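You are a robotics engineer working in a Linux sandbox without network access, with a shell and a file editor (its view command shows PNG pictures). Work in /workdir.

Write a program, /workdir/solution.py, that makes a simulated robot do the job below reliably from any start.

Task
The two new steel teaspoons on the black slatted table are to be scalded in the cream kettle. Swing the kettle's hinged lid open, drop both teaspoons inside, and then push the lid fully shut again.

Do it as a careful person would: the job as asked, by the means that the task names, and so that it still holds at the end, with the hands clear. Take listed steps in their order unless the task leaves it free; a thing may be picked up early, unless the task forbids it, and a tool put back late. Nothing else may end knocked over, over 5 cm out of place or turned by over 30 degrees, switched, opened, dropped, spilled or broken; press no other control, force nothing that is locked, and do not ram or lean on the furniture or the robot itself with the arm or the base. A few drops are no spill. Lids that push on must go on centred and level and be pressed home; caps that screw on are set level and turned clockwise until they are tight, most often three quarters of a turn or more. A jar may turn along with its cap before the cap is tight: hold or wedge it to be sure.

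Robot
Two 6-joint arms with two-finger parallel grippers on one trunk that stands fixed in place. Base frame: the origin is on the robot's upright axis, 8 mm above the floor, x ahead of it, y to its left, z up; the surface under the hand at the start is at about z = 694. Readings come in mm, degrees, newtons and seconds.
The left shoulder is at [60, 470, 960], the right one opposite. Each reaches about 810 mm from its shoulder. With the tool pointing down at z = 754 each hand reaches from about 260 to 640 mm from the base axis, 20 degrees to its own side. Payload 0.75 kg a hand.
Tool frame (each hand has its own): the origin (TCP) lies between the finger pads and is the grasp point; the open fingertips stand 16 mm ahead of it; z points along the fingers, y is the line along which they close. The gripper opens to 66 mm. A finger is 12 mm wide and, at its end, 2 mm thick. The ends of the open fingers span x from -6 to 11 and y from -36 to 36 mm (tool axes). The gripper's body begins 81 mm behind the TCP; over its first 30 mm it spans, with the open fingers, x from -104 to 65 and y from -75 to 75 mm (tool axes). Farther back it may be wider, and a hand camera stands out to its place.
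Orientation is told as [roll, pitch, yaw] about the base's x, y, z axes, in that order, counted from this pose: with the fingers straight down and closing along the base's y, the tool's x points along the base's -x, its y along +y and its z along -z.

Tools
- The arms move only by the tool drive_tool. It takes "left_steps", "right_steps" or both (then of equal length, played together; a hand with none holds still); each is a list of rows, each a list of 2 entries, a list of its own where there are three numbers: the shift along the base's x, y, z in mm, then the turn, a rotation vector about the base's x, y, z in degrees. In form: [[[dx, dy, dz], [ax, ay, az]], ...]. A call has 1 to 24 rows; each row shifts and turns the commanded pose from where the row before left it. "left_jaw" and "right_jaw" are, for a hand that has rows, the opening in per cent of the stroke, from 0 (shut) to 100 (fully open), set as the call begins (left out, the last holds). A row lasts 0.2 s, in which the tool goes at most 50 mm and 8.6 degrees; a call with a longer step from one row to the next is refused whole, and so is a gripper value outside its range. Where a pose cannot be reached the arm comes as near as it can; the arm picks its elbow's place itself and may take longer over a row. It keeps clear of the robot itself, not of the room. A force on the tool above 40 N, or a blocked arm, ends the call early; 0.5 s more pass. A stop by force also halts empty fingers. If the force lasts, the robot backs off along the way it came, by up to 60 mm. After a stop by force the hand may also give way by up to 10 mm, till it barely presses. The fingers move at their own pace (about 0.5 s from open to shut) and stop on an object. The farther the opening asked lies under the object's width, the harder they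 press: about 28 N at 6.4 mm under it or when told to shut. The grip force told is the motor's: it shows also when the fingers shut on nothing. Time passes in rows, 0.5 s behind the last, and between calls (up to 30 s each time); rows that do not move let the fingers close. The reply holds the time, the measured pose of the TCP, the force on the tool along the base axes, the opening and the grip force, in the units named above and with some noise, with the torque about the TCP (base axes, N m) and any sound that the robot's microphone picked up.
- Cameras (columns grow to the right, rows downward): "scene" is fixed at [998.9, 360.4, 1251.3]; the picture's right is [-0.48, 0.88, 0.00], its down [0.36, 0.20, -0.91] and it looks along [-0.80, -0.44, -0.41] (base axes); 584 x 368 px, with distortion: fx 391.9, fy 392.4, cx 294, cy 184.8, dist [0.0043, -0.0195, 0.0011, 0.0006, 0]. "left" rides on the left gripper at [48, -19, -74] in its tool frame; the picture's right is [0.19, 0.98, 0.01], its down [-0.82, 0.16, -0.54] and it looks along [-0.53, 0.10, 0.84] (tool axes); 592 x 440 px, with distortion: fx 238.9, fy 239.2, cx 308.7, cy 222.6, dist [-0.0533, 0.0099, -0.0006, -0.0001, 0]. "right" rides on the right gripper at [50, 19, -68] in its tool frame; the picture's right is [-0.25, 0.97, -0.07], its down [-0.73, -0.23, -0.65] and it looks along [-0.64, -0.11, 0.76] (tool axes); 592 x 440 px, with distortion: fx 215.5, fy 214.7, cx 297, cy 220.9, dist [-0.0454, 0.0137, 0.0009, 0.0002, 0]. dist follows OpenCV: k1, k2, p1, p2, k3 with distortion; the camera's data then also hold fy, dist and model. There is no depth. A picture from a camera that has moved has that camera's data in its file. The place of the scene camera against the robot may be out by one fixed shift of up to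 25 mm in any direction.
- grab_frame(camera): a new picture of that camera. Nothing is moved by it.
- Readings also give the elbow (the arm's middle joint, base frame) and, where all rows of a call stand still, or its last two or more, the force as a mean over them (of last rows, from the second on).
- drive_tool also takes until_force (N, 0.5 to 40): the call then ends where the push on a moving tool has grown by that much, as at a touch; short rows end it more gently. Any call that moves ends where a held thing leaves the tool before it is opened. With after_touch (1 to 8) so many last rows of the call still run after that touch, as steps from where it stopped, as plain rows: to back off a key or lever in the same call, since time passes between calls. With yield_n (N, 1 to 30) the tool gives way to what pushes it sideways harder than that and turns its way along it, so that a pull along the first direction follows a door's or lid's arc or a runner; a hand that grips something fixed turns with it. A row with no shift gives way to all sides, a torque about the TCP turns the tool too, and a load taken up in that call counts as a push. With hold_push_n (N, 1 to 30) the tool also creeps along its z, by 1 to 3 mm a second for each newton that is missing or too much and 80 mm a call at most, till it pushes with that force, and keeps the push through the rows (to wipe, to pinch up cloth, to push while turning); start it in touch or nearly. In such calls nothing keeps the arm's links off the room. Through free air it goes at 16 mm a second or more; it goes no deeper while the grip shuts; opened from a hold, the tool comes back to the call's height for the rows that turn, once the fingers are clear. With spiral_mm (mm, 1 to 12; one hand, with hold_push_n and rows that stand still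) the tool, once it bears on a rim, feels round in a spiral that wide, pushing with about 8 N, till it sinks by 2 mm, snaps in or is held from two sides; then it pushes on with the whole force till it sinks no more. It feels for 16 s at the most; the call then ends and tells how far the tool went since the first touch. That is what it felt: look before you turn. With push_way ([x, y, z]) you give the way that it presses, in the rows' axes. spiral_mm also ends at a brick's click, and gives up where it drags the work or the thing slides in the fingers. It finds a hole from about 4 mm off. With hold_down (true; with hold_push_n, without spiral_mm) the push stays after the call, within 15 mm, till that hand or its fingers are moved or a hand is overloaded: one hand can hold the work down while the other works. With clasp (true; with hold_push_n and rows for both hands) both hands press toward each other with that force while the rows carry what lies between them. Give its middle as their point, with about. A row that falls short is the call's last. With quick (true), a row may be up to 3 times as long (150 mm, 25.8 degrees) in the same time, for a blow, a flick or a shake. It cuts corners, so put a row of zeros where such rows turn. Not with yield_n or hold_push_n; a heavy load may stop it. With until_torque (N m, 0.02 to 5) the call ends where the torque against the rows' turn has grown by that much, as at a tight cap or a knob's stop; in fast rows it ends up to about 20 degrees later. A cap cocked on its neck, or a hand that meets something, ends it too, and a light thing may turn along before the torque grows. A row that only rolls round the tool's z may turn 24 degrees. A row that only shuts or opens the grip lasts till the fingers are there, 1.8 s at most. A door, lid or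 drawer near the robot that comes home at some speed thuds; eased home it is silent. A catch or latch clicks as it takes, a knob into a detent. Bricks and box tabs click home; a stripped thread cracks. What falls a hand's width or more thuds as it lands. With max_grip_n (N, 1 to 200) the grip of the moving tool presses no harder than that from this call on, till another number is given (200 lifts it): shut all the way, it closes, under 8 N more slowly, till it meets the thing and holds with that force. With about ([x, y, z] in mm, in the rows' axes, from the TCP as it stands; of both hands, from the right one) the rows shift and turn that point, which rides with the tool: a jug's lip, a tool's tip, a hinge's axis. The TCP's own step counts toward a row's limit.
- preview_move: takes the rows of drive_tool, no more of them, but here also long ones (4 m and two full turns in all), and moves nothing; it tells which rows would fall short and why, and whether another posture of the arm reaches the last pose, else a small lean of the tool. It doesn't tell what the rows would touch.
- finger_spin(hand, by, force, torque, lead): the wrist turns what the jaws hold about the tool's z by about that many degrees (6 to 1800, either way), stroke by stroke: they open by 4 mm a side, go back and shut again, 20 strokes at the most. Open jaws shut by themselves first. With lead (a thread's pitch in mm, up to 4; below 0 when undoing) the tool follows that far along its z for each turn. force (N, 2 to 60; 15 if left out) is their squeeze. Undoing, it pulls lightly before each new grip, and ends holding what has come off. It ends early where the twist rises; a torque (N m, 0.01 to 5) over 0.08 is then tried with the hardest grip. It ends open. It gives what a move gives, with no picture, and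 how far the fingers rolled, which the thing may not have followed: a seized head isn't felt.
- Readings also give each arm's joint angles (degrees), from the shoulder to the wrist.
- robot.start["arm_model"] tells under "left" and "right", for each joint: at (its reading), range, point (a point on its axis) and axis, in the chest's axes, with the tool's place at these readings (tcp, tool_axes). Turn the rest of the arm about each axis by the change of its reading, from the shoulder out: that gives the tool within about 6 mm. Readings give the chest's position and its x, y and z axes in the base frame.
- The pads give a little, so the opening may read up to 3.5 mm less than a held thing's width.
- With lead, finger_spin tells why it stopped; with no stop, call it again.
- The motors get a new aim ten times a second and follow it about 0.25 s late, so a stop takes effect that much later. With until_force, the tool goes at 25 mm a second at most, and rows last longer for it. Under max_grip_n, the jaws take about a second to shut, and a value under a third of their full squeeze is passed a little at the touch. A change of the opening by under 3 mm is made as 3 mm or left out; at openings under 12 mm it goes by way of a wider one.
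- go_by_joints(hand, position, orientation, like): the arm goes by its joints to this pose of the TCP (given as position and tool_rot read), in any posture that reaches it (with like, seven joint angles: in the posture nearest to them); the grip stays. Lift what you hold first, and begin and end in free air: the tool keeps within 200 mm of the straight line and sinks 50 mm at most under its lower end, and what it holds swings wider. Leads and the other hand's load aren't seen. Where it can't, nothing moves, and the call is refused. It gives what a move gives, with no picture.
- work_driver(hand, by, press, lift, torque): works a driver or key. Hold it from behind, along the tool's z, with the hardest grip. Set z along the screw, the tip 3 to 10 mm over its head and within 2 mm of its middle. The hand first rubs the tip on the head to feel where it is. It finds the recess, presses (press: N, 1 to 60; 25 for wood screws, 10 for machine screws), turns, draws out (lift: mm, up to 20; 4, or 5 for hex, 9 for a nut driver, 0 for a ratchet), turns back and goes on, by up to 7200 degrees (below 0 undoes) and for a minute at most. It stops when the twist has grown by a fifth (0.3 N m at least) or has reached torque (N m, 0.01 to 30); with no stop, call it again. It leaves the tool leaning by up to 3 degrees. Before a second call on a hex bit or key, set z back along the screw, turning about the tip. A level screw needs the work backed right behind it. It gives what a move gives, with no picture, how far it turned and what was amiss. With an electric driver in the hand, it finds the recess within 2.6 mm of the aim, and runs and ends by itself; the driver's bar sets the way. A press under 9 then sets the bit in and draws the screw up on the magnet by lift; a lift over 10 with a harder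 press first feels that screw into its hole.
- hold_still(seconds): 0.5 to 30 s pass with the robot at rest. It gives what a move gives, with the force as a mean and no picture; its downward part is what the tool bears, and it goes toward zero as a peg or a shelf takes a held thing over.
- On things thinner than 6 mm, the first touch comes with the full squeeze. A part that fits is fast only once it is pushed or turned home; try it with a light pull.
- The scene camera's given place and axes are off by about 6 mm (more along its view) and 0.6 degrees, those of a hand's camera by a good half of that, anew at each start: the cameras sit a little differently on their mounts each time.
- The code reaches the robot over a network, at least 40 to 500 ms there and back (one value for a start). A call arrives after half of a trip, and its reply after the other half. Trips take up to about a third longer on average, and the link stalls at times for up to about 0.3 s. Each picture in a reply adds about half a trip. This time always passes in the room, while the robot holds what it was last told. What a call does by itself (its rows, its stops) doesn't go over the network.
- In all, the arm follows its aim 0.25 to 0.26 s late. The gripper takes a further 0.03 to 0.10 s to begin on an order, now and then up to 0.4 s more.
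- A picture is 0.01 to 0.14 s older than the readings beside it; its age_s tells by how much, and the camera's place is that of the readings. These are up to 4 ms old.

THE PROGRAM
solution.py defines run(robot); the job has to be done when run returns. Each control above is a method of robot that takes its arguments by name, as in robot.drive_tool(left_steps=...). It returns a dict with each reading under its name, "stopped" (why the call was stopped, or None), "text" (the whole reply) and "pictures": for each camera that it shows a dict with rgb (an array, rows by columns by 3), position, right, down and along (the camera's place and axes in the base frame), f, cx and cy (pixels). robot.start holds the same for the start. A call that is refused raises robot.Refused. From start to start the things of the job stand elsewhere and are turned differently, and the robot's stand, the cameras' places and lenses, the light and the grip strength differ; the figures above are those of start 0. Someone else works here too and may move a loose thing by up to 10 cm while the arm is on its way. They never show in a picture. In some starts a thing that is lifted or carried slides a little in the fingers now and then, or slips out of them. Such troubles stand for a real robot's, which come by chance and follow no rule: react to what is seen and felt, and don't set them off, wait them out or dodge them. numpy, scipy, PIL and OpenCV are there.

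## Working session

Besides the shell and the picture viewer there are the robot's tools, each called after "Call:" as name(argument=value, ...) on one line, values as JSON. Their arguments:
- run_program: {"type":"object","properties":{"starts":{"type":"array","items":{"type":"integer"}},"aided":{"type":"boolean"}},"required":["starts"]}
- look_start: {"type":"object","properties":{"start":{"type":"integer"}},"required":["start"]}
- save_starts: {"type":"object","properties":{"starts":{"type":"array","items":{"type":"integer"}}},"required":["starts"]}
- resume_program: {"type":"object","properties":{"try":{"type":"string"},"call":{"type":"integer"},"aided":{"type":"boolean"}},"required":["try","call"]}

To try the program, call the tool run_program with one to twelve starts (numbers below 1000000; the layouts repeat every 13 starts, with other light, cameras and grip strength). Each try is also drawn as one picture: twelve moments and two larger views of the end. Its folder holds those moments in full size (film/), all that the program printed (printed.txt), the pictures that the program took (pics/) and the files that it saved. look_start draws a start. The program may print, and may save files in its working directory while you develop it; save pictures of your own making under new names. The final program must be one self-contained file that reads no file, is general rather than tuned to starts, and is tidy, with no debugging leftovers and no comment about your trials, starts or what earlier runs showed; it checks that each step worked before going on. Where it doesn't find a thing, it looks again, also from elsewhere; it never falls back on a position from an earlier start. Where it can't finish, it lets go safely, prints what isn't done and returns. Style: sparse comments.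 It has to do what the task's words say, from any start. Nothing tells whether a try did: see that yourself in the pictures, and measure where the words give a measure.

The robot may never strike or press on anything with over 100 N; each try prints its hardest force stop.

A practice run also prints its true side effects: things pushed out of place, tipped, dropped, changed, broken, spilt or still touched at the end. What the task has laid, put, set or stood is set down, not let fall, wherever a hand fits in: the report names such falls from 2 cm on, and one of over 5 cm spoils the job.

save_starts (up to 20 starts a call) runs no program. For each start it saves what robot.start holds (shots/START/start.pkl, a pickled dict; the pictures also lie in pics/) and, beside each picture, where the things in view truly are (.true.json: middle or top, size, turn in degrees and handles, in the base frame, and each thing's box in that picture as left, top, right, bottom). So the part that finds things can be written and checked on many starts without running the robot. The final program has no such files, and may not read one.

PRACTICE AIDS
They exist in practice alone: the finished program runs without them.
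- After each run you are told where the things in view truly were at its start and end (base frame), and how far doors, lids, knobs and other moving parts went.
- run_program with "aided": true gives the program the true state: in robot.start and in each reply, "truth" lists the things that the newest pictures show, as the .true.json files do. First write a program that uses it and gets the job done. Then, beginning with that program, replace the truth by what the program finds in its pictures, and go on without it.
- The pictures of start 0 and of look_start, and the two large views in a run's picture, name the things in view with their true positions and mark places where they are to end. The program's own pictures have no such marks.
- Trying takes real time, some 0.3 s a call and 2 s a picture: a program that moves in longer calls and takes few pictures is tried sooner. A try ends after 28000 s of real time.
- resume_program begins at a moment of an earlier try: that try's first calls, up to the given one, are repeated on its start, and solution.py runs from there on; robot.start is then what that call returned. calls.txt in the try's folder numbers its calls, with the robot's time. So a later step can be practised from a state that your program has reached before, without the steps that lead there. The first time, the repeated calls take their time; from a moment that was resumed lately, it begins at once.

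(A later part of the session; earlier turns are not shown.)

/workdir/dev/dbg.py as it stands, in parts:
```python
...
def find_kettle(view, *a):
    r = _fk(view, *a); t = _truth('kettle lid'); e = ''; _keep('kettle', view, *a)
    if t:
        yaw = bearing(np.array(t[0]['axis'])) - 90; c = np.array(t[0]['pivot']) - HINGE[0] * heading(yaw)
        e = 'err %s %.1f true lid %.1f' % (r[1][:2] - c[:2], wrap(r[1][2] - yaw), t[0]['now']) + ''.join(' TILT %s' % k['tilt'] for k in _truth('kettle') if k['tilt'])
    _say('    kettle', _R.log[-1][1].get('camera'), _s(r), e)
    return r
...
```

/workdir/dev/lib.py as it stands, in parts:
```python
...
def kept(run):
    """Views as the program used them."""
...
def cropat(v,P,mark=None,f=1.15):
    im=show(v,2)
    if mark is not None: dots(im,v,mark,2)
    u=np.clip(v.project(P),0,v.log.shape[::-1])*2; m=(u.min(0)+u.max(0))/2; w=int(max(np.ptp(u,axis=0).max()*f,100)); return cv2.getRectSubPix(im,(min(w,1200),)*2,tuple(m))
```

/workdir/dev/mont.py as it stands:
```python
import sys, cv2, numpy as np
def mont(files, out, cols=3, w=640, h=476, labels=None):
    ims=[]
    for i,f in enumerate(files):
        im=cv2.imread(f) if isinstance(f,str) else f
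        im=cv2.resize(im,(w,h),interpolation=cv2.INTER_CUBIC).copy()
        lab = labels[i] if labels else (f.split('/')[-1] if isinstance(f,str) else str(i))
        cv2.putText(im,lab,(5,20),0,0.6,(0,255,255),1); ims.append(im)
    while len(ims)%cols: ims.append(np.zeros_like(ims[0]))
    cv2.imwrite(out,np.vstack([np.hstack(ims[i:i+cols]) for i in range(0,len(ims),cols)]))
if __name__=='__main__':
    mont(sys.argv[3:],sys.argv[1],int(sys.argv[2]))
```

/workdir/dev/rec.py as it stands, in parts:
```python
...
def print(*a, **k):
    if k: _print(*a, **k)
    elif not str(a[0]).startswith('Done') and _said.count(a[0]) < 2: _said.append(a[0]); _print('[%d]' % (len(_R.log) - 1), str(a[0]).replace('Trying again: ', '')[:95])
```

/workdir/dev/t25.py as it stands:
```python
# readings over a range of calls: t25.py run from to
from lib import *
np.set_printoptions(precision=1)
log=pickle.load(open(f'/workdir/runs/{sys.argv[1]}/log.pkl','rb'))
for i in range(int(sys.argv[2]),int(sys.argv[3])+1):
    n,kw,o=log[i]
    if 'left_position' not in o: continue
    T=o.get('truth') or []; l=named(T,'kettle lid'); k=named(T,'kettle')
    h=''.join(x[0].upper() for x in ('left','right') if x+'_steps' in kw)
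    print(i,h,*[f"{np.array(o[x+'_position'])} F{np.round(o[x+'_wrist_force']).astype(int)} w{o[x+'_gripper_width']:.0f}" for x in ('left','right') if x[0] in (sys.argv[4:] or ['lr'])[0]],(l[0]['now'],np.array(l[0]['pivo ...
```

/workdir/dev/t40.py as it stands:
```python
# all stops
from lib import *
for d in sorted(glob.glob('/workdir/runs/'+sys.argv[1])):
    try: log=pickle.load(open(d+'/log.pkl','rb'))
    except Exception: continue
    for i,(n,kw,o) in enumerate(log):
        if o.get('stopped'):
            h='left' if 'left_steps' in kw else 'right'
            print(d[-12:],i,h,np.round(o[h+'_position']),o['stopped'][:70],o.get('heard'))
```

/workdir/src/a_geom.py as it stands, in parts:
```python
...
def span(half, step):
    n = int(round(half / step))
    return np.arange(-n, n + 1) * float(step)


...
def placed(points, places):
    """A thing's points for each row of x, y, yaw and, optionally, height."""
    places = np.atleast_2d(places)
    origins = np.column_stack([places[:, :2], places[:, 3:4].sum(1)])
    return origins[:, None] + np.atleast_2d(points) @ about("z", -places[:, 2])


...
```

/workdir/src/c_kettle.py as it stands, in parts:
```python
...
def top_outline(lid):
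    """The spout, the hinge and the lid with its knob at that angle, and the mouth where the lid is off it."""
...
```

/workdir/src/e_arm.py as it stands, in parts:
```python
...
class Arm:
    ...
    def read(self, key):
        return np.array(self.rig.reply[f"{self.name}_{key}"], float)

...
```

```bash
cd /workdir && ls; ls dev; cat dev/mk.sh dev/dbg.py dev/rec.py dev/ed.py dev/tr.sh dev/f.sh dev/lib.py; ls -d */ ; ls tries 2>/dev/null | tail -30
```

```text
__pycache__
dev
pics
runs
shots
solution.py
src
start0
arm0.py
base.py
dbg.py
dbg2.py
e.py
e18.pkl
e18s.pkl
e19.pkl
e19s.pkl
ed.py
f.sh
goals.pkl
lib.py
m1.png
m2.png
mk.sh
mont.py
o1.txt
o17.txt
o2.txt
ov.py
ov_left_0.png
ov_left_12.png
ov_left_18.png
ov_left_6.png
ov_right_0.png
ov_right_12.png
ov_right_18.png
ov_right_6.png
ov_scene_0.png
ov_scene_12.png
ov_scene_18.png
ov_scene_6.png
rec.py
replay.py
slat0.py
sp.pkl
src_v1
src_v2
t1.py
t10.py
t11.py
t12.py
t13.py
t14.py
t15.py
t16.py
t17.py
t18.py
t19.py
t2.py
t20.py
t21.py
t22.py
t23.py
t24.py
t25.py
t26.py
t27.py
t28.py
t29.py
t3.py
t30.py
t31.py
t32.py
t33.py
t34.py
t35.py
t36.py
t37.py
t38.py
t39.py
t4.py
t40.py
t41.py
t42.py
t43.py
t44.py
t45.py
t46.py
t47.py
t48.py
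t5.py
t6.py
t7.py
t8.py
t9.py
tr.sh
v1.py
views5.pkl
vis0.py
x0.py
x1.py
x2.py
x3.py
x4.py
#!/bin/bash
cd /workdir; cat src/*.py "$@" dev/rec.py > solution.py; python -m py_compile solution.py

np.set_printoptions(suppress=True, linewidth=220, precision=1)
_trace = open('trace.txt', 'w')
def _say(*a): print('[%d]' % (len(_R.log) - 1), *a, file=_trace, flush=True)
def _truth(name):
    o = _R.log[-1][2]
    return [t for t in o.get('truth') or [] if t['name'] == name]
def _s(x):
    if isinstance(x, Arm): return x.name
    if isinstance(x, Kettle): return 'K%s' % np.array([*x.p[:2], x.yaw, x.lid])
    if callable(x) or isinstance(x, (Rig, View)): return ''
    if isinstance(x, (tuple, list)): return '(' + ' '.join(_s(y) for y in x) + ')'
    if isinstance(x, float): return '%.2f' % x
    if isinstance(x, np.ndarray) and x.ndim > 1: return 'z%s' % (x[:, 2] * 10) if x.shape == (3, 3) else '..'
    return str(x)
def _wrap(cls, n, after=None):
    f = getattr(cls, n)
    def g(*a, **k):
        if not after: _say('>', n, *[_s(x) for x in a])
        r = f(*a, **k)
        if after: _say('  ', n, *[_s(x) for x in a[:1]], after(r, *a))
        return r
    setattr(cls, n, g)
for _n in 'slide_kettle open_lid reach_knob swing pick lay_down deliver shut_lid put_kettle_back stand_back'.split():
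    if hasattr(Job, _n): _wrap(Job, _n)
_wrap(Job, 'survey', lambda r, j, *a: _s(j.spoons))
_wrap(Job, 'unlatch', lambda r, j, a, *x: 'F %s' % a.read('wrist_force'))
_wrap(Job, 'pinch', lambda r, j, a, *x: a.opening)
_wrap(Arm, 'press', lambda r, a, *x: '%s F %s strained %.0f tip %s' % (r, a.read('wrist_force'), a.strained, a.p + a.R @ FINGERTIP))
_wrap(Arm, 'settle', lambda r, a, p, *x: 'off %s F %s w %.1f' % (a.p - p, a.read('wrist_force'), a.opening))
_wrap(Arm, 'learn', lambda r, a, axes, h: '%s %s %s res %s %.1f' % (a.offsets, a.mount_turn, a.origin, turn_of(a.camera(a.q, a.mount_turn)[1] @ axes.T), a.camera(a.q, a.mount_turn)[0][2] - h))
_wrap(Rig, 'align', lambda r, j, a, v: '%s %s' % (a.name, a.origin))
_drive = Arm.drive
def _d(a, path, pace):
    _drive(a, path, pace)
    if pace == 5: _say('    drive', a.name, 'off', (a.p - a.links(path[-1])[2]) @ a.rig.kettle.R, 'dq', a.q - path[-1], 'lid', [t['now'] for t in _truth('kettle lid')], [t['tilt'] for t in _truth('kettle')])
Arm.drive = _d
_views = []
_fk, _fs = find_kettle, find_spoons
def _keep(kind, view, *a):
    _views.append((kind, len(_R.log) - 1, view.p.copy(), view.R.copy(), np.packbits(view.clear > 0), a))
def find_kettle(view, *a):
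    r = _fk(view, *a); t = _truth('kettle lid'); e = ''; _keep('kettle', view, *a)
    if t:
        yaw = bearing(np.array(t[0]['axis'])) - 90; c = np.array(t[0]['pivot']) - HINGE[0] * heading(yaw)
        e = 'err %s %.1f true lid %.1f' % (r[1][:2] - c[:2], wrap(r[1][2] - yaw), t[0]['now']) + ''.join(' TILT %s' % k['tilt'] for k in _truth('kettle') if k['tilt'])
    _say('    kettle', _R.log[-1][1].get('camera'), _s(r), e)
    return r
def find_spoons(view, *a):
    r = _fs(view, *a); _keep('spoons', view, *a)
    _say('    spoons', _R.log[-1][1].get('camera'), _s(r[:4]), [(t['centre'][:2], t['yaw']) for t in _truth('teaspoon')])
    return r
_run0 = run
def run(robot):
    import pickle
    try: _run0(robot)
    finally: pickle.dump(_views, open('views.pkl', 'wb'))


_run = run
class _Rec:
    def __init__(s, r):
        s._r = r; s.start = r.start; s.Refused = r.Refused; s.log = [('start', {}, r.start)]
    def __getattr__(s, n):
        f = getattr(s._r, n)
        def g(**kw):
            o = f(**kw); s.log.append((n, kw, o))
            return o
        return g
def run(robot):
    import pickle
    global _R
    _R = _Rec(robot)
    try: _run(_R)
    finally: pickle.dump(_R.log, open('log.pkl', 'wb'))

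_print = print; _said = []
def print(*a, **k):
    if k: _print(*a, **k)
    elif not str(a[0]).startswith('Done') and _said.count(a[0]) < 2: _said.append(a[0]); _print('[%d]' % (len(_R.log) - 1), str(a[0]).replace('Trying again: ', '')[:95])
def sub(f,*pairs):
    f='/workdir/src/'+f
    s=open(f).read()
    for a,b in pairs:
        assert a in s,(f,a)
        s=s.replace(a,b)
    open(f,'w').write(s)
def cut(f,a,b,new):
    f='/workdir/src/'+f
    s=open(f).read(); i=s.index(a); j=s.index(b,i) if b else len(s)
    open(f,'w').write(s[:i]+new+s[j:])
#!/bin/bash
# tr.sh run from to
awk -v a=${2:-0} -v b=${3:-9999} '{n=substr($1,2,length($1)-2)+0; k=$1 $2; if(n>=a&&n<=b&&!($2=="kettle"&&k==last))print; last=k}' /workdir/runs/$1/trace.txt | tr -s ' ' | cut -c1-${4:-130}
#!/bin/bash
# f.sh run from to [l|r]
cd /workdir/dev; python t25.py $@ | sed 's/array//; s/[][(),]//g; s/\. / /g; s/F /F/g' | tr -s ' '; echo
from copy import copy
import glob, pickle, json, sys, os
sys.path.insert(0,'/workdir/dev')
from mont import mont
exec(''.join(open(f).read() for f in sorted(glob.glob('/workdir/src/*.py'))))
np.set_printoptions(suppress=True,linewidth=220,precision=2)
def tool_R(rpy): return Rotation.from_euler('xyz', rpy, degrees=True).as_matrix() @ pointing(0)
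def named(T, n): return [t for t in T if t['name'] == n]
def start(s):
    d = pickle.load(open(f'/workdir/shots/{s}/start.pkl', 'rb')); T = {}
    for c in ['scene', 'left', 'right']:
        for t in json.load(open(f'/workdir/shots/{s}/pics/000_{c}.true.json'))['things']: T[(t['name'], tuple(t['centre']))] = t
    d['truth'] = list(T.values()); return d
def frames(run):
    log=pickle.load(open(f'/workdir/runs/{run}/log.pkl','rb')); last=None; out=[]; shift={}
    for i,(n,kw,o) in enumerate(log):
        if 'left_position' in o: last=o
        if n=='grab_frame':
            h=kw['camera']; f=dict(i=i,cam=h,pic=o['pictures'][h],st=last,truth=o.get('truth'),truth0=log[0][2].get('truth'),run=run,cal=False)
            if h!='scene':
                f['p'],f['R'],f['w']=np.array(last[h+'_position']),tool_R(last[h+'_tool_rot']),last[h+'_gripper_width']
                if h not in shift:
                    if f['w']>60: shift[h]=View(f['pic']).finger_shift(f['p'],f['R'],f['w'])[0]
                    continue
                f['shift']=shift[h]
            out.append(f)
    return out
_Y={}
def slatyaw(run):
    if run not in _Y:
        v=View(pickle.load(open(f'/workdir/runs/{run}/log.pkl','rb'))[0][2]['pictures']['scene']); v.level(v.p.copy(),717,50); _Y[run]=v.slat_yaw
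    return _Y[run]
def view(f,z=702,doubt=35):
    v=View(f['pic'])
    if f['cam']=='scene': ok=v.level(v.p.copy(),z+15,50)
    else:
        v.p=v.p-f['R']@f['shift']; v.hide_fingers(f['p'],f['R'],f['w']); ok=v.level(f['p'],z,doubt,slatyaw(f['run']))
    return v if ok else None
def show(v,scale=1,g=.6):
    im=(255*(v.rgb/255.)**g).astype(np.uint8)[:,:,::-1].copy()
    return cv2.resize(im,None,fx=scale,fy=scale,interpolation=cv2.INTER_CUBIC)
def dots(im,v,P,scale=1,col=(0,0,255),r=12):
    for u in (v.project(np.asarray(P,float).reshape(-1,3))+.5)*scale-.5:
        if np.abs(u).max()<5000: cv2.circle(im,(int(u[0]*16),int(u[1]*16)),r,col,-1,cv2.LINE_AA,4)

def tkettle(T):
    l=named(T,'kettle lid')
    if not l: return None
    l=l[0]; return np.array([l['centre'][0],l['centre'][1],bearing(np.array(l['axis']))-90])
def loadviews(n='views5.pkl'):
    V=[]
    for d in pickle.load(open(n,'rb')):
        v=View.__new__(View); v.__dict__=d; V.append(v)
    return V

def kept(run):
    """Views as the program used them."""
    log=pickle.load(open(f'/workdir/runs/{run}/log.pkl','rb')); out=[]
    for kind,i,p,R,clear,a in pickle.load(open(f'/workdir/runs/{run}/views.pkl','rb')):
        if log[i][0]!='grab_frame': continue
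        cam=log[i][1]['camera']; v=View(log[i][2]['pictures'][cam]); v.p,v.R=p,R
        v.clear=np.unpackbits(clear)[:v.log.size].reshape(v.log.shape).astype(np.float32)
        v.kind,v.i,v.cam,v.args,v.truth,v.name=kind,i,cam,a,log[i][2].get('truth') or [],f"{run.replace('_start','/')}.{i}"
        v.st=next(o for n,kw,o in log[i::-1] if 'left_position' in o)
        t=named(v.truth,'kettle lid'); v.k=None
        if t:
            yaw=bearing(np.array(t[0]['axis']))-90; c=np.array(t[0]['pivot'])-HINGE[0]*heading(yaw); v.k=np.array([c[0],c[1],yaw,0]); v.lid=t[0]['now']
        out.append(v)
    return out
def cropat(v,P,mark=None,f=1.15):
    im=show(v,2)
    if mark is not None: dots(im,v,mark,2)
    u=np.clip(v.project(P),0,v.log.shape[::-1])*2; m=(u.min(0)+u.max(0))/2; w=int(max(np.ptp(u,axis=0).max()*f,100)); return cv2.getRectSubPix(im,(min(w,1200),)*2,tuple(m))
__pycache__/
dev/
pics/
runs/
shots/
src/
start0/
```

```bash
cd /workdir/dev && ./tr.sh 020_start17 0 120 170; ls ../runs | tr '\n' ' '; cat t48.py
```

```text
[6] learn left [ 0.2 -0.1 -0.1 -0.4 -0.9 0.5] [ 0. -0. 0.] [ 0. 0. 696.9] res [ 0. 0. -0.] 0.0
[8] learn left [-0.1 -0. -0.3 -0.2 -1.2 0.2] [-0.1 0.2 0. ] [ 0. 0. 696.8] res [-0. 0.1 -0. ] -0.4
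[10] learn left [ 0. 0. -0.2 -0.2 -1.3 0.4] [-0.1 0.1 0. ] [ 0. 0. 695.8] res [-0.1 0. 0. ] -0.0
[15] learn right [-0.2 -0.1 -0.1 5.1 -1. -0.8] [-0.1 0. -0. ] [ 0. 0. 696.6] res [-0. 0. 0.] -0.0
[17] learn right [-1.2 0.1 -0.4 5. 0. -1.3] [-0.2 0.1 -0. ] [ 0. 0. 696.1] res [-0. -0. 0.] -0.8
[19] learn right [-1.4 0. -0.4 5. 0.1 -1.4] [-0.2 0.1 -0. ] [ 0. 0. 696.6] res [0.1 0. 0. ] 0.6
[22] kettle scene (0.10 [ 482. -255.2 -78. -2.2] 0.00) err [-14.9 3.6] -175.5 true lid -0.0
[24] learn right [-1.5 0.1 -0.4 5.1 0.2 -1.5] [-0.1 0.1 -0. ] [ 0. 0. 696.7] res [ 0. -0. 0.1] 0.6
[24] kettle right (0.20 [ 495. -251.2 98.8 2.5] 0.00) err [-1.9 7.6] 1.3 true lid -0.0
[25] kettle scene (0.10 [ 479.5 -261.5 93.2 -0.8] 0.00) err [-17.4 -2.6] -4.2 true lid -0.0
[29] learn left [-0.2 -0.1 -0.2 -0.4 -1.3 0.1] [-0.1 0.2 0. ] [ 0. 0. 696.4] res [ 0.4 -0.4 -0.1] -0.7
[29] kettle left (0.16 [ 496.2 -260.2 96.2 4. ] 0.00) err [-0.6 -1.4] -1.2 true lid -0.0
[29] align left [ 1.2 -9. 696.4]
[33] learn right [-1.5 0.1 -0.5 5.1 0.2 -1.5] [-0.2 0. -0. ] [ 0. 0. 696.6] res [-0.3 -0.1 0. ] 0.9
[33] kettle right (0.18 [ 498. -256. 95.8 2.2] 0.00) err [1.1 2.9] -1.7 true lid -0.0
[33] align right [ 3. -4.8 696.6]
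[35] spoons scene ((0.86 [371.9 95.9 -22.5]) (0.72 [457.5 243.3 122.5]) (0.43 [ 601. -417.5 1.2]) (0.38 [649.2 56.6 177.2])) [([365.0, 91.0], -18.0), ([452.0, 241.0], 119
[37] learn left [-0.1 -0.1 -0.3 -0.3 -1.3 0.2] [-0.1 0.2 0. ] [ 1.2 -9. 697.1] res [0.1 0.2 0.1] 1.1
[37] spoons left ((1.19 [455.1 247.4 117.2]) (0.87 [369.6 97.8 -18.8]) (0.65 [656. -42.1 170. ]) (0.59 [ 531.4 232.9 -177.2])) [([365.0, 91.0], -18.0), ([452.0, 241.0], 1
[37] survey ([455.1 247.4 117.2] [369.6 97.8 -18.8])
[37] > open_lid 
[39] kettle scene (0.09 [ 495.2 -251. 93.5 -0.5] 0.00) err [-1.6 7.9] -4.0 true lid -0.0
[41] learn right [-1.5 0.2 -0.5 5.1 0.3 -1.4] [-0.2 -0. -0. ] [ 3. -4.8 696.7] res [-0.2 -0.1 -0.1] 1.2
[41] kettle right (0.22 [ 494.8 -252. 96. 2.8] 0.00) err [-2.1 6.9] -1.5 true lid -0.0
[41] > slide_kettle K[ 463.8 -200.6 -24. 0. ]
[44] kettle scene (-0.10 [ 486.5 -249.2 95. 0.5] 0.00) err [ 68.6 -42.8] -5.4 true lid -0.0
[44] > stand_back 
[47] > open_lid 
[48] kettle scene (0.15 [ 421.2 -201. -74.8 -1.2] 0.00) err [3.3 5.4] -175.2 true lid -0.0
[51] kettle scene (0.14 [ 421. -200.5 -76.2 -1. ] 0.00) err [3.1 5.9] -176.7 true lid -0.0
[52] learn left [-0.3 0.1 -0.4 -0.4 -1.2 -0. ] [-0.1 0.1 -0. ] [ 1.2 -9. 696.8] res [-0.2 -0.2 0.2] 2.4
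[52] kettle left (0.04 [ 420. -208. -77.8 -0.5] 0.00) err [ 2.1 -1.6] -178.2 true lid -0.0
[52] align left [ 1.1 -10.4 696.8]
[53] settle left off [-0.6 -1.1 -1.4] F [-12.7 13.9 4. ] w 0.0
[54] kettle scene (0.12 [ 420.5 -201. -76.2 -1.2] 0.00) err [2.6 5.4] -176.7 true lid -0.0
[55] learn left [-0.4 0.2 -0.5 -0.4 -1.1 -0.1] [-0.1 0. -0. ] [ 1.1 -10.4 696.7] res [-0.1 -0.1 0.2] 0.8
[55] kettle left (0.05 [ 418.5 -206.5 -76.8 -1. ] 0.00) err [ 0.6 -0.1] -177.2 true lid -0.0
[55] align left [ 0.5 -11.9 696.7]
[57] settle left off [-0.1 -0.4 -0.5] F [-13.4 17.3 4. ] w 0.0
[61] press left True F [-8.1 8.4 18.4] strained -12 tip [ 397.7 -142.8 193.1]
[61] > reach_knob right [-15. -10. 0.]
[64] kettle scene (0.09 [ 422. -201.2 -77.5 -1.2] 0.00) err [4.1 5.2] -177.9 true lid -0.0
[65] learn right [-1.5 0.2 -0.5 5.1 0.2 -1.4] [-0.2 -0. -0. ] [ 3. -4.8 696.6] res [-0.1 -0. -0.1] -0.4
[65] kettle right (0.03 [ 415.8 -197.5 -74.2 0. ] 0.00) err [-2.2 8.9] -174.7 true lid -0.0
[65] align right [ 3. -4.8 696.6]
[66] settle right off [-2.8 0.8 -0.5] F [1.9 2.1 6.5] w 45.1
[67] kettle scene (0.09 [ 422.2 -201. -78.2 -1. ] 0.00) err [4.3 5.4] -178.7 true lid -0.0
[68] learn right [-1.5 0.2 -0.5 5.2 0.2 -1.4] [-0.2 -0. -0. ] [ 3. -4.8 696.6] res [-0.1 -0. -0. ] -0.2
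[68] kettle right (0.02 [ 416. -197. -76. 0.2] 0.00) err [-1.9 9.4] -176.4 true lid -0.0
[68] align right [ 3. -4.8 696.6]
[69] settle right off [-0.6 -0.1 -0.5] F [3. 1.7 6.5] w 45.1
[70] > stand_back 
[76] > open_lid 
[77] kettle scene (0.13 [ 423. -202. -76.2 -1. ] 0.00) err [4.8 5.5] -176.0 true lid -0.0
[80] learn left [-0.3 0.1 -0.4 -0.4 -1.2 -0. ] [-0.2 0.1 -0. ] [ 0.5 -11.9 696.2] res [-0.3 0.1 -0. ] -2.8
[80] kettle left (0.12 [ 418. -196. -75.2 4.5] 0.00) err [-0.2 11.5] -175.0 true lid -0.0
[80] > slide_kettle K[365.9 -99.1 59. 0. ]
[83] kettle scene (0.13 [ 424.5 -201. 99.2 1. ] 0.00) err [6.3 6.5] -0.5 true lid -0.0
[84] learn left [-0.3 0.2 -0.5 -0.3 -1.2 -0. ] [-0.1 0.1 -0. ] [ 0.5 -11.9 696.3] res [ 0. 0.4 -0.1] 1.1
[84] kettle left (0.20 [ 418.8 -198. 98.2 0. ] 0.00) err [0.5 9.5] -1.5 true lid -0.0
[84] align left [ -5.2 -8.9 696.3]
[89] settle left off [ 0.1 -0.8 1.4] F [ 7.5 -10.8 -6.1] w 52.1
[90] kettle scene (0.11 [ 424.8 -201.8 99.8 0.2] 0.00) err [6.5 5.8] 0.0 true lid -0.0
[91] learn left [-0.3 0.2 -0.5 -0.3 -1.2 0. ] [-0. 0.1 0. ] [ -5.2 -8.9 696.3] res [ 0. 0.3 -0. ] 0.8
[91] kettle left (0.18 [ 425. -202.5 98.5 2.5] 0.00) err [6.8 5. ] -1.2 true lid -0.0
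[91] align left [ -5. -9.6 696.3]
[93] settle left off [ 0.1 -0.3 0.6] F [-14.9 22.4 -0.2] w 52.1
[94] pinch 23.8
[95] drive left off [ 2.2 1.8 -4. ] dq [ 0.4 0.5 -0.1 -0.4 0.9 -1.3] lid [-0.0] [4]
[99] kettle scene (0.16 [ 363.4 -112.1 58.5 4. ] 0.00) err [ 9.9 11.4] -0.0 true lid -0.0
[102] kettle scene (0.20 [ 359.4 -117.9 58.5 1.8] 0.00) err [5.9 5.7] -0.0 true lid -0.0
[103] learn right [-1.5 0.1 -0.5 5.2 0.2 -1.4] [-0.2 0. -0. ] [ 3. -4.8 697. ] res [-0.1 -0. -0.1] 0.4
[103] kettle right (0.16 [ 351.7 -113.1 57.8 -0.8] 0.00) err [-1.8 10.4] -0.8 true lid -0.0
[103] align right [ -4.8 0. 697. ]
[106] settle right off [-0.2 -0.5 -1.2] F [-9.2 -7. -2.5] w 0.0
[107] kettle scene (0.19 [ 359.2 -118.4 58.5 1.5] 0.00) err [5.7 5.2] -0.0 true lid -0.0
[108] learn right [-1.4 0.1 -0.5 5.1 0.2 -1.4] [-0.2 0. -0. ] [ -4.8 0. 697.2] res [-0.2 0.1 -0.1] 0.1
[108] kettle right (0.15 [ 359.9 -117.6 57.2 -1.8] 0.00) err [6.4 5.9] -1.3 true lid -0.0
[108] align right [ -4. 0.8 697.2]
[109] settle right off [-0.3 -0.6 0.2] F [2.2 0.7 7.2] w 0.0
[112] press right True F [ 1.4 -3.2 16.9] strained -9 tip [ 322.2 -173.6 195.2]
[112] > reach_knob left [ 30. -50. 30.]
[115] kettle scene (0.19 [ 358.9 -118.6 58.2 2.5] 0.00) err [5.4 5.9] -0.3 true lid -0.0
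[116] learn left [-0.4 0.2 -0.5 -0.3 -1.1 -0. ] [-0.1 0.1 -0. ] [ -5. -9.6 696.4] res [-0.2 -0.1 0.2] 0.4
[116] kettle left (0.17 [ 359.4 -118.4 57.5 0.8] 0.00) err [5.9 6.2] -1.0 true lid -0.0
[116] align left [ -4.5 -9.4 696.4]
[118] settle left off [ 1.6 -1.1 2.2] F [-14.1 18.5 0.9] w 45.4
[119] kettle scene (0.18 [ 358.7 -119.1 58.2 2.5] 0.00) err [5.2 5.4] -0.3 true lid -0.0
[120] learn left [-0.4 0.3 -0.6 -0.3 -1.1 -0.1] [-0.1 0.1 -0. ] [ -4.5 -9.4 696.4] res [-0. -0.2 0.3] 1.0
[120] kettle left (0.16 [ 358.4 -118.9 56.2 0.8] 0.00) err [4.9 5.7] -2.3 true lid -0.0
[120] align left [ -4.7 -9.1 696.4]
002_start0 003_start0 005_start1 005_start10 005_start11 005_start12 005_start2 005_start3 005_start4 005_start5 005_start6 005_start7 005_start8 005_start9 006_start0 006_start12 006_start6 007_start1 008_start0 008_start12 008_start5 008_start7 009_start0 009_start1 009_start10 009_start12 009_start5 009_start9 010_start1 010_start10 010_start12 010_start3 011_start12 011_start25 012_start3 013_start0 013_start11 013_start2 014_start0 014_start11 014_start2 015_start0 015_start11 015_start2 015_start4 016_start0 016_start10 016_start11 016_start2 017_start0 017_start10 017_start2 017_start4 018_start1 018_start12 018_start3 018_start5 018_start6 018_start7 018_start8 018_start9 019_start13 019_start14 019_start15 019_start17 019_start19 019_start20 019_start21 019_start24 020_start14 020_start17 020_start19 020_start20 # scene views: score of the true lid state against the other one
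from lib import *
R=[]
for d in sorted(glob.glob('/workdir/runs/'+sys.argv[1])):
    run=os.path.basename(d); seen=set()
    for v in kept(run):
        if v.kind!='kettle' or v.cam!='scene' or v.i in seen or v.k is None or v.i<11: continue
        seen.add(v.i); s=[find_kettle(v,v.k,[8,8],v.k[2]+span(4,4),[l],1.0)[0] for l in EITHER_LID]; o=int(v.lid>60)
        near=min(length(np.array(v.st[h+'_position'][:2])-v.k[:2]) for h in('left','right'))<200
        R.append((v.name,o,near,s[o],s[o]-s[1-o]))
pickle.dump(R,open(sys.argv[2],'wb'))
```

```bash
cd /workdir/dev && cat > t50.py <<'EOF'
from lib import *
V={v.i:v for v in kept('020_start17') if v.kind=='kettle'}
ims=[]
for i in (22,48,80,52):
    v=V[i]
    for dy in (0,180):
        s,pl,lid=find_kettle(v,v.k,[16,16],v.k[2]+dy+span(8,4),[[0.]],1.0)
        P=placed(top_outline(0.)[0],pl)[0]
        print(i,dy,round(s,3),pl)
        box=placed(np.array([[x,y,z] for x in (-110,110) for y in (-110,110) for z in (20,230)],float),pl)[0]
        ims.append(cv2.resize(cropat(v,box,P if dy else None,1.0),(420,420)))
cv2.imwrite('m1.png',np.vstack([np.hstack(ims[:4]),np.hstack(ims[4:])]))
EOF
python t50.py
```

```text
22 0 0.08 [ 488.36 -259.39 -262.77    0.75]
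22 180 0.063 [ 488.61 -258.64  -82.77   -0.25]
48 0 0.141 [ 421.41 -203.91 -259.84   -0.25]
48 180 0.14 [ 420.41 -202.16  -76.59   -1.5 ]
80 0 0.194 [ 418.47 -197.78 -261.26    2.75]
80 180 0.102 [ 417.97 -196.78  -81.51    4.  ]
52 0 0.173 [ 416.91 -202.16 -261.34    3.  ]
52 180 0.053 [ 419.91 -207.66  -79.59   -0.25]
```

View /workdir/dev/m1.png

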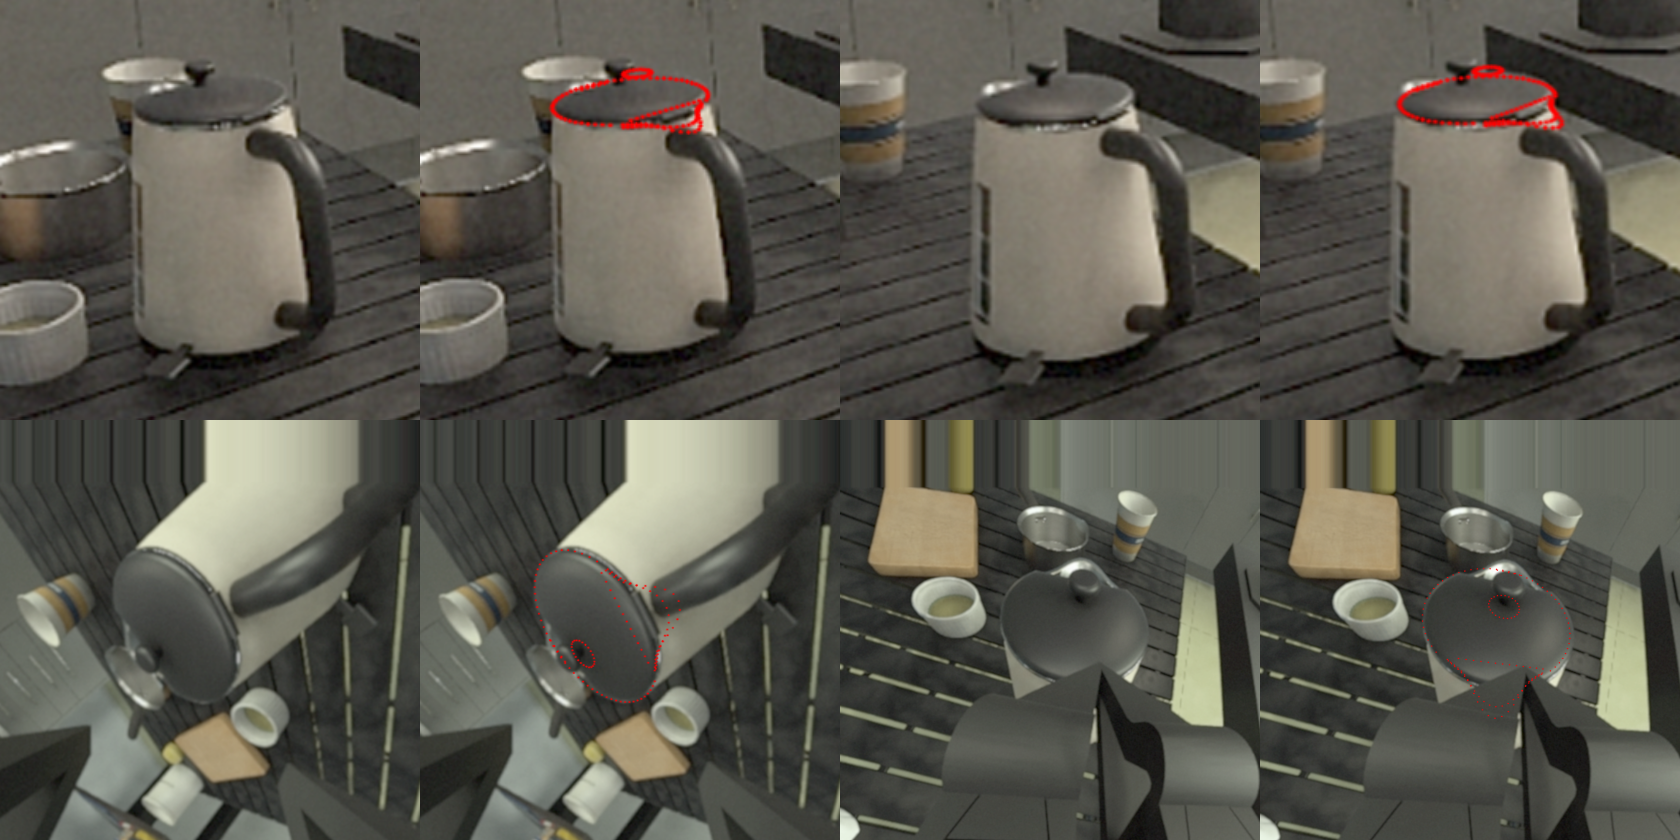

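```bash
cd /workdir/runs && python - <<'EOF'
import glob,re,numpy as np
H=[];S=[]
for d in sorted(glob.glob('01[789]_*')+glob.glob('020_*')):
    L=open(d+'/trace.txt').read().split('\n')
    for a,b in zip(L,L[1:]):
        if ' align ' in b and ' kettle ' in a:
            m=re.search(r'kettle (\w+) \((-?[\d.]+)',a); H.append((float(m[2]),d,' '.join(a.split())[:120]))
H.sort()
print(len(H),np.percentile([h[0] for h in H],[1,5,10,50,90]))
for h in H[:16]: print(h)
EOF
cd ../dev; python t40.py '0[12][90]_*'; grep -h "drive" ../runs/020_*/trace.txt | tr -s ' ' | cut -c1-120
```

```text
44 [0.0243 0.0415 0.05   0.13   0.207 ]
(0.02, '020_start17', '[68] kettle right (0.02 [ 416. -197. -76. 0.2] 0.00) err [-1.9 9.4] -176.4 true lid -0.0')
(0.03, '020_start17', '[65] kettle right (0.03 [ 415.8 -197.5 -74.2 0. ] 0.00) err [-2.2 8.9] -174.7 true lid -0.0')
(0.04, '020_start17', '[52] kettle left (0.04 [ 420. -208. -77.8 -0.5] 0.00) err [ 2.1 -1.6] -178.2 true lid -0.0')
(0.05, '020_start17', '[222] kettle right (0.05 [ 354.2 -123.4 54.2 0.8] 0.00) err [2.6 5.2] -0.9 true lid -0.0')
(0.05, '020_start17', '[226] kettle right (0.05 [ 355.4 -123.9 54.2 -0.2] 0.00) err [3.9 4.7] -0.9 true lid -0.0')
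(0.05, '020_start17', '[55] kettle left (0.05 [ 418.5 -206.5 -76.8 -1. ] 0.00) err [ 0.6 -0.1] -177.2 true lid -0.0')
(0.06, '020_start14', '[193] kettle right (0.06 [ 419.9 -236.6 -26.2 1.5] 0.00) err [3.7 0.1] -1.5 true lid -0.0')
(0.06, '020_start14', '[52] kettle right (0.06 [ 430.5 -245. 27.2 1.2] 0.00) err [ 2.8 -1.5] -0.9 true lid -0.0')
(0.07, '020_start14', '[190] kettle right (0.07 [ 418.7 -237.6 -23.5 1.8] 0.00) err [ 2.5 -0.9] 1.3 true lid -0.0')
(0.07, '020_start14', '[48] kettle right (0.07 [ 432.5 -244.5 27.2 1.5] 0.00) err [ 4.8 -1. ] -0.9 true lid -0.0')
(0.07, '020_start20', '[171] kettle right (0.07 [ 389.2 -56.2 -197.2 -1.5] 79.00) err [-9.4 7.8] 0.1 true lid 82.0')
(0.09, '020_start17', '[198] kettle left (0.09 [ 357.2 -119.1 58. -1. ] 82.00) err [5.3 5.4] 1.2 true lid 82.0')
(0.09, '020_start19', '[42] kettle left (0.09 [ 439.5 -212.8 -13.2 1.2] 0.00) err [ 4.3 -9.7] 0.1 true lid -0.0')
(0.09, '020_start19', '[48] kettle left (0.09 [ 439.5 -208.5 -12.5 1.5] 0.00) err [ 4.3 -5.4] 0.8 true lid -0.0')
(0.09, '020_start20', '[175] kettle right (0.09 [ 390.8 -58. -196.5 -3.5] 79.00) err [-7.9 6. ] 0.9 true lid 82.0')
(0.1, '020_start14', '[163] kettle right (0.10 [ 419.7 -237.4 -24.2 0.2] 82.00) err [ 3.2 -0.4] 1.3 true lid 81.8')
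/019_start13 113 left [319. 267. 769.] stopped in row 6 (left hand): the held thing left the tool; the comman None
/019_start15 83 right [ 461. -219.  944.] stopped in row 2 (left hand): the force on the tool passed its limit a None
/019_start17 256 right [ 432. -208.  937.] stopped in row 4 (right hand): the held thing left the tool; the comma None
/019_start19 161 right [ 445. -185.  946.] stopped in row 12 (right hand): the held thing left the tool; the comm None
/020_start20 140 left [318. 117. 726.] stopped in row 1 (left hand): the force on the tool passed its limit a None
[57] drive right off [-0.6 -0.8 -6.8] dq [ 0.5 1.1 -0.5 -1.3 0.6 0.4] lid [-0.0] [0]
[94] drive right off [2.5 3.4 5.9] dq [ 0.2 -0.6 -0.1 1. -0.8 -0.1] lid [22.9] [1]
[100] drive right off [-1.1 1.1 3.2] dq [ 0.2 -0.5 0.1 0.3 -0.2 -0.7] lid [43.3] [0]
[101] drive right off [-0.5 1.7 3.1] dq [ 0.1 -0.4 0.4 1. -0.2 -0. ] lid [66.0] [0]
[102] drive right off [ 1.9 -1.8 3.6] dq [-0.3 -0.2 -0.2 0.2 0.5 -0.9] lid [82.0] [2]
[171] drive right off [-2.7 -0.4 1.1] dq [ 0.2 0.2 -0.4 0. 1.1 -0. ] lid [51.5] [0]
[172] drive right off [-2.8 0.1 -1.4] dq [ 0.3 -0.2 0.5 0.1 -0.4 -0.7] lid [22.3] [0]
[173] drive right off [ 0.1 -0.2 1.1] dq [ 0.2 -0.3 0.3 -0.9 -0.4 0.7] lid [2.6] [0]
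[198] drive right off [ 0.4 0.6 -4.6] dq [-0.3 0.9 -0.7 0.9 0.6 0.5] lid [-0.0] [0]
[95] drive left off [ 2.2 1.8 -4. ] dq [ 0.4 0.5 -0.1 -0.4 0.9 -1.3] lid [-0.0] [4]
[130] drive left off [-4.3 -0.2 3.4] dq [-0.5 -0.2 0. -0.6 -0.9 -0.3] lid [17.6] [1]
[135] drive left off [0.6 0.2 5.4] dq [-0. -0.9 0.6 -0.1 -0.5 0. ] lid [43.4] [0]
[136] drive left off [-3.3 0.8 2.9] dq [-0.5 -0.7 0.9 -0.7 -0.9 0.7] lid [61.8] [0]
[137] drive left off [-1.1 0.8 3.1] dq [-0.1 -0.2 0.1 -0.3 0.2 -0.2] lid [82.0] [1]
[202] drive left off [ 1.2 -1. 1. ] dq [ 0.2 0.2 -0.3 -0.2 0.5 0.3] lid [55.9] [0]
[203] drive left off [-0. -0.7 -0.4] dq [-0. 0.2 -0.6 1.5 0.2 -0.7] lid [26.6] [0]
[204] drive left off [-0.3 -0.6 4. ] dq [ 0.2 -0.2 -0.2 -1.1 0.3 1.2] lid [7.6] [0]
[233] drive right off [ 1.3 2.9 -2.8] dq [-0.5 0.9 -1.2 2.6 1.9 -1.4] lid [-0.0] [1]
[74] drive right off [3.8 2.1 4.1] dq [ 0. -0.3 -0.4 0.6 -0.5 -0.1] lid [18.0] [0]
[80] drive right off [-1.4 1.8 0.7] dq [ 0.3 -0.2 0.2 0.3 -0.2 -0.5] lid [35.6] [0]
[81] drive right off [-1.9 1.7 1.8] dq [ 0.3 -0.5 0.5 0.1 -0.4 -0.3] lid [57.5] [0]
[82] drive right off [0.2 1.1 2.7] dq [ 0.1 -0.2 0.2 0.6 -0. 0.3] lid [80.6] [0]
[153] drive right off [ 1.1 -0.7 2.2] dq [-0.1 0.3 -1. -0.4 0.8 0.7] lid [55.6] [0]
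[154] drive right off [-0.4 -0.8 1.8] dq [ 0.1 -0.4 -0.1 -0.7 0. 0.6] lid [27.4] [0]
[155] drive right off [-1.4 -1.2 3.4] dq [-0. -0.6 -0. -1. 0.4 0.2] lid [6.7] [0]
[76] drive left off [0.2 3. 6.3] dq [-0.1 -0.6 0.2 0.6 -1. 0.4] lid [22.6] [0]
[81] drive left off [-0.5 -1.4 2.9] dq [ 0.3 -0.6 0.5 0.1 -0.7 0.3] lid [38.6] [1]
[82] drive left off [ 2.1 -0.5 5.1] dq [-0. -1. 0.9 0.9 -0.3 0.3] lid [62.6] [1]
[83] drive left off [ 2.6 -3.1 6.1] dq [-0. -1.3 1.3 0.4 -0. -0.8] lid [82.0] [1]
[181] drive right off [-0.1 -1.1 4.8] dq [ 0.1 0.1 -0.7 -0.4 0.8 0.4] lid [52.5] [0]
[182] drive right off [-2.9 -0.9 5.3] dq [-0.3 0.3 -1.7 0.9 1.3 -0.2] lid [28.3] [0]
[183] drive right off [-4.2 -0.6 6.7] dq [-0.5 -0.3 -0.8 0.3 0.4 0.4] lid [6.3] [0]
```

```bash
cd /workdir/dev && ./tr.sh 020_start20 128 160 170; ./f.sh 020_start20 132 152 l; python - <<'EOF'
import pickle
log=pickle.load(open('/workdir/runs/020_start20/log.pkl','rb'))
print(log[140][1]); print(log[140][2]['text'][:900])
log=pickle.load(open('/workdir/runs/019_start15/log.pkl','rb'))
print(log[83][1]); print(log[83][2]['text'][:900])
EOF
./tr.sh 019_start15 60 90 170
```

```text
[128] kettle scene (0.20 [ 394.5 -59.8 -198.2 -1. ] 0.00) err [-4.2 4.3] -0.9 true lid 82.0
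[129] spoons scene ((0.90 [321.9 119.6 -23.2]) (0.39 [ 592.7 -377.1 29.8]) (0.38 [ 488.6 -247.4 8.5]) (0.37 [ 514.5 -139.1 5.5])) [([327.0, 118.0], -18.0), ([405.0, -66.0
[132] learn left [-0.1 -0.1 0.3 0.2 1.3 -1.7] [-0.3 -0.3 -0. ] [ -3.5 -7.2 709. ] res [ 0. -0.1 0. ] 0.7
[132] spoons left ((1.17 [322.3 126. -20. ]) (0.59 [ 501.2 181.4 -178.8]) (0.52 [ 496.4 236.9 -178. ]) (0.52 [ 707.7 376.5 -158. ])) [([327.0, 118.0], -18.0), ([405.0, -6
[132] survey ([322.3 126. -20. ])
[134] learn left [-0.1 -0.1 0.3 0.2 1.3 -1.7] [-0.3 -0.3 -0. ] [ -3.5 -7.2 709. ] res [ 0. -0.2 -0. ] 0.2
[134] spoons left ((0.90 [325.1 124.4 -18.5]) (0.51 [ 478.7 177.7 -178.2]) (0.47 [ 485.9 80.6 -165.8]) (0.46 [299.7 185.3 -8.2])) [([327.0, 118.0], -18.0), ([405.0, -66.0
[134] > pick left [0. 0. 0. 0.] [325.1 124.4 -18.5]
[137] settle left off [-1.3 -1. -0.8] F [-6.4 9.9 5.8] w 28.1
[138] settle left off [ 0.4 -1. 0.8] F [-4.7 7.6 5.4] w 28.1
[140] > stand_back 
[143] > open_lid 
[144] kettle scene (0.20 [ 394.5 -59. -197.8 -0.5] 0.00) err [-4.2 5. ] -0.4 true lid 82.0
[145] spoons scene ((0.88 [325.4 120.4 -23. ]) (0.35 [ 513.5 -138.4 5.8]) (0.35 [654.5 32.8 147.2]) (0.34 [ 516.8 -194.9 5.5])) [([328.0, 119.0], -17.0), ([405.0, -66.0],
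[148] learn left [-0.1 -0.1 0.3 0.2 1.3 -1.7] [-0.3 -0.3 -0. ] [ -3.5 -7.2 709.1] res [ 0. -0.1 0.1] 0.7
[148] spoons left ((1.15 [323.1 126.4 -19.8]) (0.59 [ 501.7 181.4 -179. ]) (0.51 [410.9 238.5 -9.5]) (0.49 [531.8 21.3 3. ])) [([328.0, 119.0], -17.0), ([405.0, -66.0], 5
[148] survey ([323.1 126.4 -19.8])
[150] learn left [-0.1 -0.1 0.3 0.2 1.3 -1.6] [-0.3 -0.3 -0. ] [ -3.5 -7.2 709.1] res [ 0. -0.1 -0.1] 0.3
[150] spoons left ((0.90 [328. 124.8 -17.8]) (0.51 [ 480.8 178.3 -180. ]) (0.50 [260.7 136.5 177. ]) (0.46 [298.1 184.4 -8.5])) [([328.0, 119.0], -17.0), ([405.0, -66.0],
[150] > pick left [0. 0. 0. 0.] [328. 124.8 -17.8]
[153] settle left off [ 1.1 -0.4 -0.1] F [-7.1 9.5 6.5] w 28.1
[154] settle left off [-0. -1.4 1.4] F [-6.5 9.8 6.8] w 28.1
[157] > deliver left
[160] kettle scene (0.17 [ 394.8 -58. -197.2 0.5] 82.00) err [-3.9 6. ] 0.1 true lid 82.0
133 L 289.3 130.1 800.1 F5 -5 1 w66 82.0 341 -46 909 0 
135 L 289.2 129.9 800.1 F3 -4 0 w28 82.0 341 -46 909 0 
136 L 314 118 769.7 F-9 10 6 w28 82.0 341 -46 909 0 
137 L 313.2 114.7 744.6 F-6 10 6 w28 82.0 341 -46 909 0 
138 L 314.9 114.7 728.2 F-5 8 5 w28 82.0 341 -46 909 0 
139 L 315.5 114.4 725.3 F-8 12 13 w28 82.0 341 -46 909 0 
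140 L 317.6 117.3 725.8 F-2 4 -1 w17 82.0 341 -46 909 0 stopped in row 1 le
141 L 317.6 116.5 725.5 F5 -8 4 w28 82.0 341 -46 909 0 
142 L 317.4 116.8 791.5 F0 0 -9 w28 82.0 341 -46 909 0 
143 L 336.6 522.1 1141.7 F3 0 -5 w28 82.0 341 -46 909 0 
146 L 430.9 167.5 1000.2 F-11 9 -2 w28 82.0 341 -46 909 0 
147 L 431.9 166.9 999.8 F-16 11 -6 w66 82.0 341 -46 909 0 
149 L 287.4 131.5 797.5 F5 -6 1 w66 82.0 341 -46 909 0 
151 L 287.2 131.3 797.5 F3 -5 0 w28 82.0 341 -46 909 0 
152 L 315.3 119.2 768.9 F-8 10 6 w28 82.0 341 -46 909 0 

{'left_steps': [[[0.0, 0.0, 0.0], [0.0, 0.0, 0.0]], [[0.0, 0.0, 0.0], [0.0, 0.0, 0.0]], [[0.0, 0.0, 0.0], [0.0, 0.0, 0.0]], [[0.0, 0.0, 0.0], [0.0, 0.0, 0.0]]], 'max_grip_n': 200, 'left_jaw': 0.0}
time_s: 271.7
left_position: [317.6, 117.3, 725.8]
left_tool_rot: [-0.9, -1.3, -19.7]
left_wrist_force: [-2.4, 4.2, -0.8]
left_mean force: [-10.3, 13.34, 15.45]
left_wrist_torque: [-0.24, -0.23, 0.02]
left_gripper_width: 17.3
left_finger_force: 0.0
left_joint angles: [53.8, 39.5, 0.0, 100.1, 0.1, 38.8, 34.0]
left_elbow: [200.0, 278.9, 1154.0]
right_position: [335.8, -545.0, 1152.5]
right_tool_rot: [1.8, -22.3, -76.2]
right_wrist_force: [-2.0, 1.9, -2.4]
right_mean force: [9.0, -1.03, 4.43]
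right_wrist_torque: [-0.15, -0.13, 0.01]
right_gripper_width: 0.0
right_finger_force: 25.1
right_joint angles: [-0.7, -18.6, 0.0, 94.3, -21.1, 96.1, 71.3]
right_elbow: [21.1, -470.0, 1263.1]
left joints allow a turn about the tool's z of: [210.0, -140.0]
chest position: [0.0, -0.0, 960.1]
chest axes: [[1.0, 0.0, 0.0], [0.0, 1.0, 0.0], [0.0, 0.0, 1.0]]
stops so far: 1, the hardest at 40 N
stopped in row
{'right_steps': [[[-1.9737175543945114, 0.6974550783230313, -14.781987243005773], [0.45279784998931694, 4.430888997388976, 0.9117008737484282]], [[-1.7795788545297455, 0.30013569574316534, -2.970664851384555], [0.7203161571877947, 3.0445656977636686, 0.884876270357276]], [[-1.9516167877594626, -0.19294177709417681, -2.97855369861756], [0.6079792379700619, 3.104926011346701, 0.8791692941285186]], [[1.3138098186175284, -0.5341954144340662, 2.5002880372652783], [0.9751212442568007, 1.9404893158221426, 0.06160510654892576]], [[1.2426181532682676, -0.7622926685823188, 2.50748329453711], [0.9297482206779961, 1.9505694850125523, 0.0899293288077945]], [[1.4750574589788243, -0.6205806653472052, 2.381428998511666], [0.9716226102288699, 1.9429146365063672, 0.060144371417781804]], [[1.412838904616251, -0.8361944406703117, 2.3915426255208274], [0.9334186046560334, 1.947498128732474, 0.09155799372557799]], [[0.0, 0.0, 0.0], [0.0, 0.0, 0.0]]]}
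time_s: 136.7
left_position: [378.7, -184.3, 906.4]
left_tool_rot: [-3.4, 61.0, 131.5]
left_wrist_force: [-0.2, 1.3, 0.6]
left_wrist_torque: [0.02, 0.12, 0.02]
left_gripper_width: 0.0
left_finger_force: 0.1
left_joint angles: [69.9, 54.1, 0.0, 52.2, -57.4, 26.4, -114.6]
left_elbow: [155.1, 208.9, 1088.1]
right_position: [460.7, -219.1, 944.4]
right_tool_rot: [0.0, 54.6, -103.0]
right_wrist_force: [6.0, -0.8, 3.8]
right_wrist_torque: [0.16, 0.23, 0.27]
right_gripper_width: 20.4
right_finger_force: 7.7
right_joint angles: [14.2, 14.4, 0.0, 111.4, 70.9, 50.2, 69.9]
right_elbow: [188.1, -437.8, 1235.8]
right joints allow a turn about the tool's z of: [100.0, -240.0]
chest position: [-0.3, -0.1, 960.0]
chest axes: [[1.0, 0.0, 0.0001], [0.0, 1.0, 0.0], [-0.0001, 0.0, 1.0]]
stops so far: 1, the hardest at 40 N
stopped in row 2 (left hand): the force on the tool passed its limit at 40 N (the rea
[61] kettle scene (0.15 [ 455.4 -218.6 -24.2 -1.2] 0.00) err [-1.6 -3.4] 0.0 true lid -0.0
[62] kettle right (0.16 [ 463.9 -218.1 -24. 0.5] 0.00) err [ 6.9 -2.9] 0.3 true lid -0.0
[63] settle right off [-0.5 2.1 -0.1] F [-12.9 -3.7 1.4] w 45.6
[64] kettle scene (0.16 [ 460.4 -214.1 -23.5 1. ] 0.00) err [3.4 1.1] 0.8 true lid -0.0
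[65] kettle right (0.10 [ 464.1 -216.1 -25.5 -1.5] 0.00) err [ 7.2 -0.9] -1.2 true lid -0.0
[68] settle right off [ 0.4 -0.1 -1.3] F [10.1 5. -4.9] w 45.6
[69] pinch 22.4
[81] unlatch F [ 2.7 -3.7 -16.8]
[81] > swing right [-75. -50. 0.] 5 18.00
[83] > stand_back 
```

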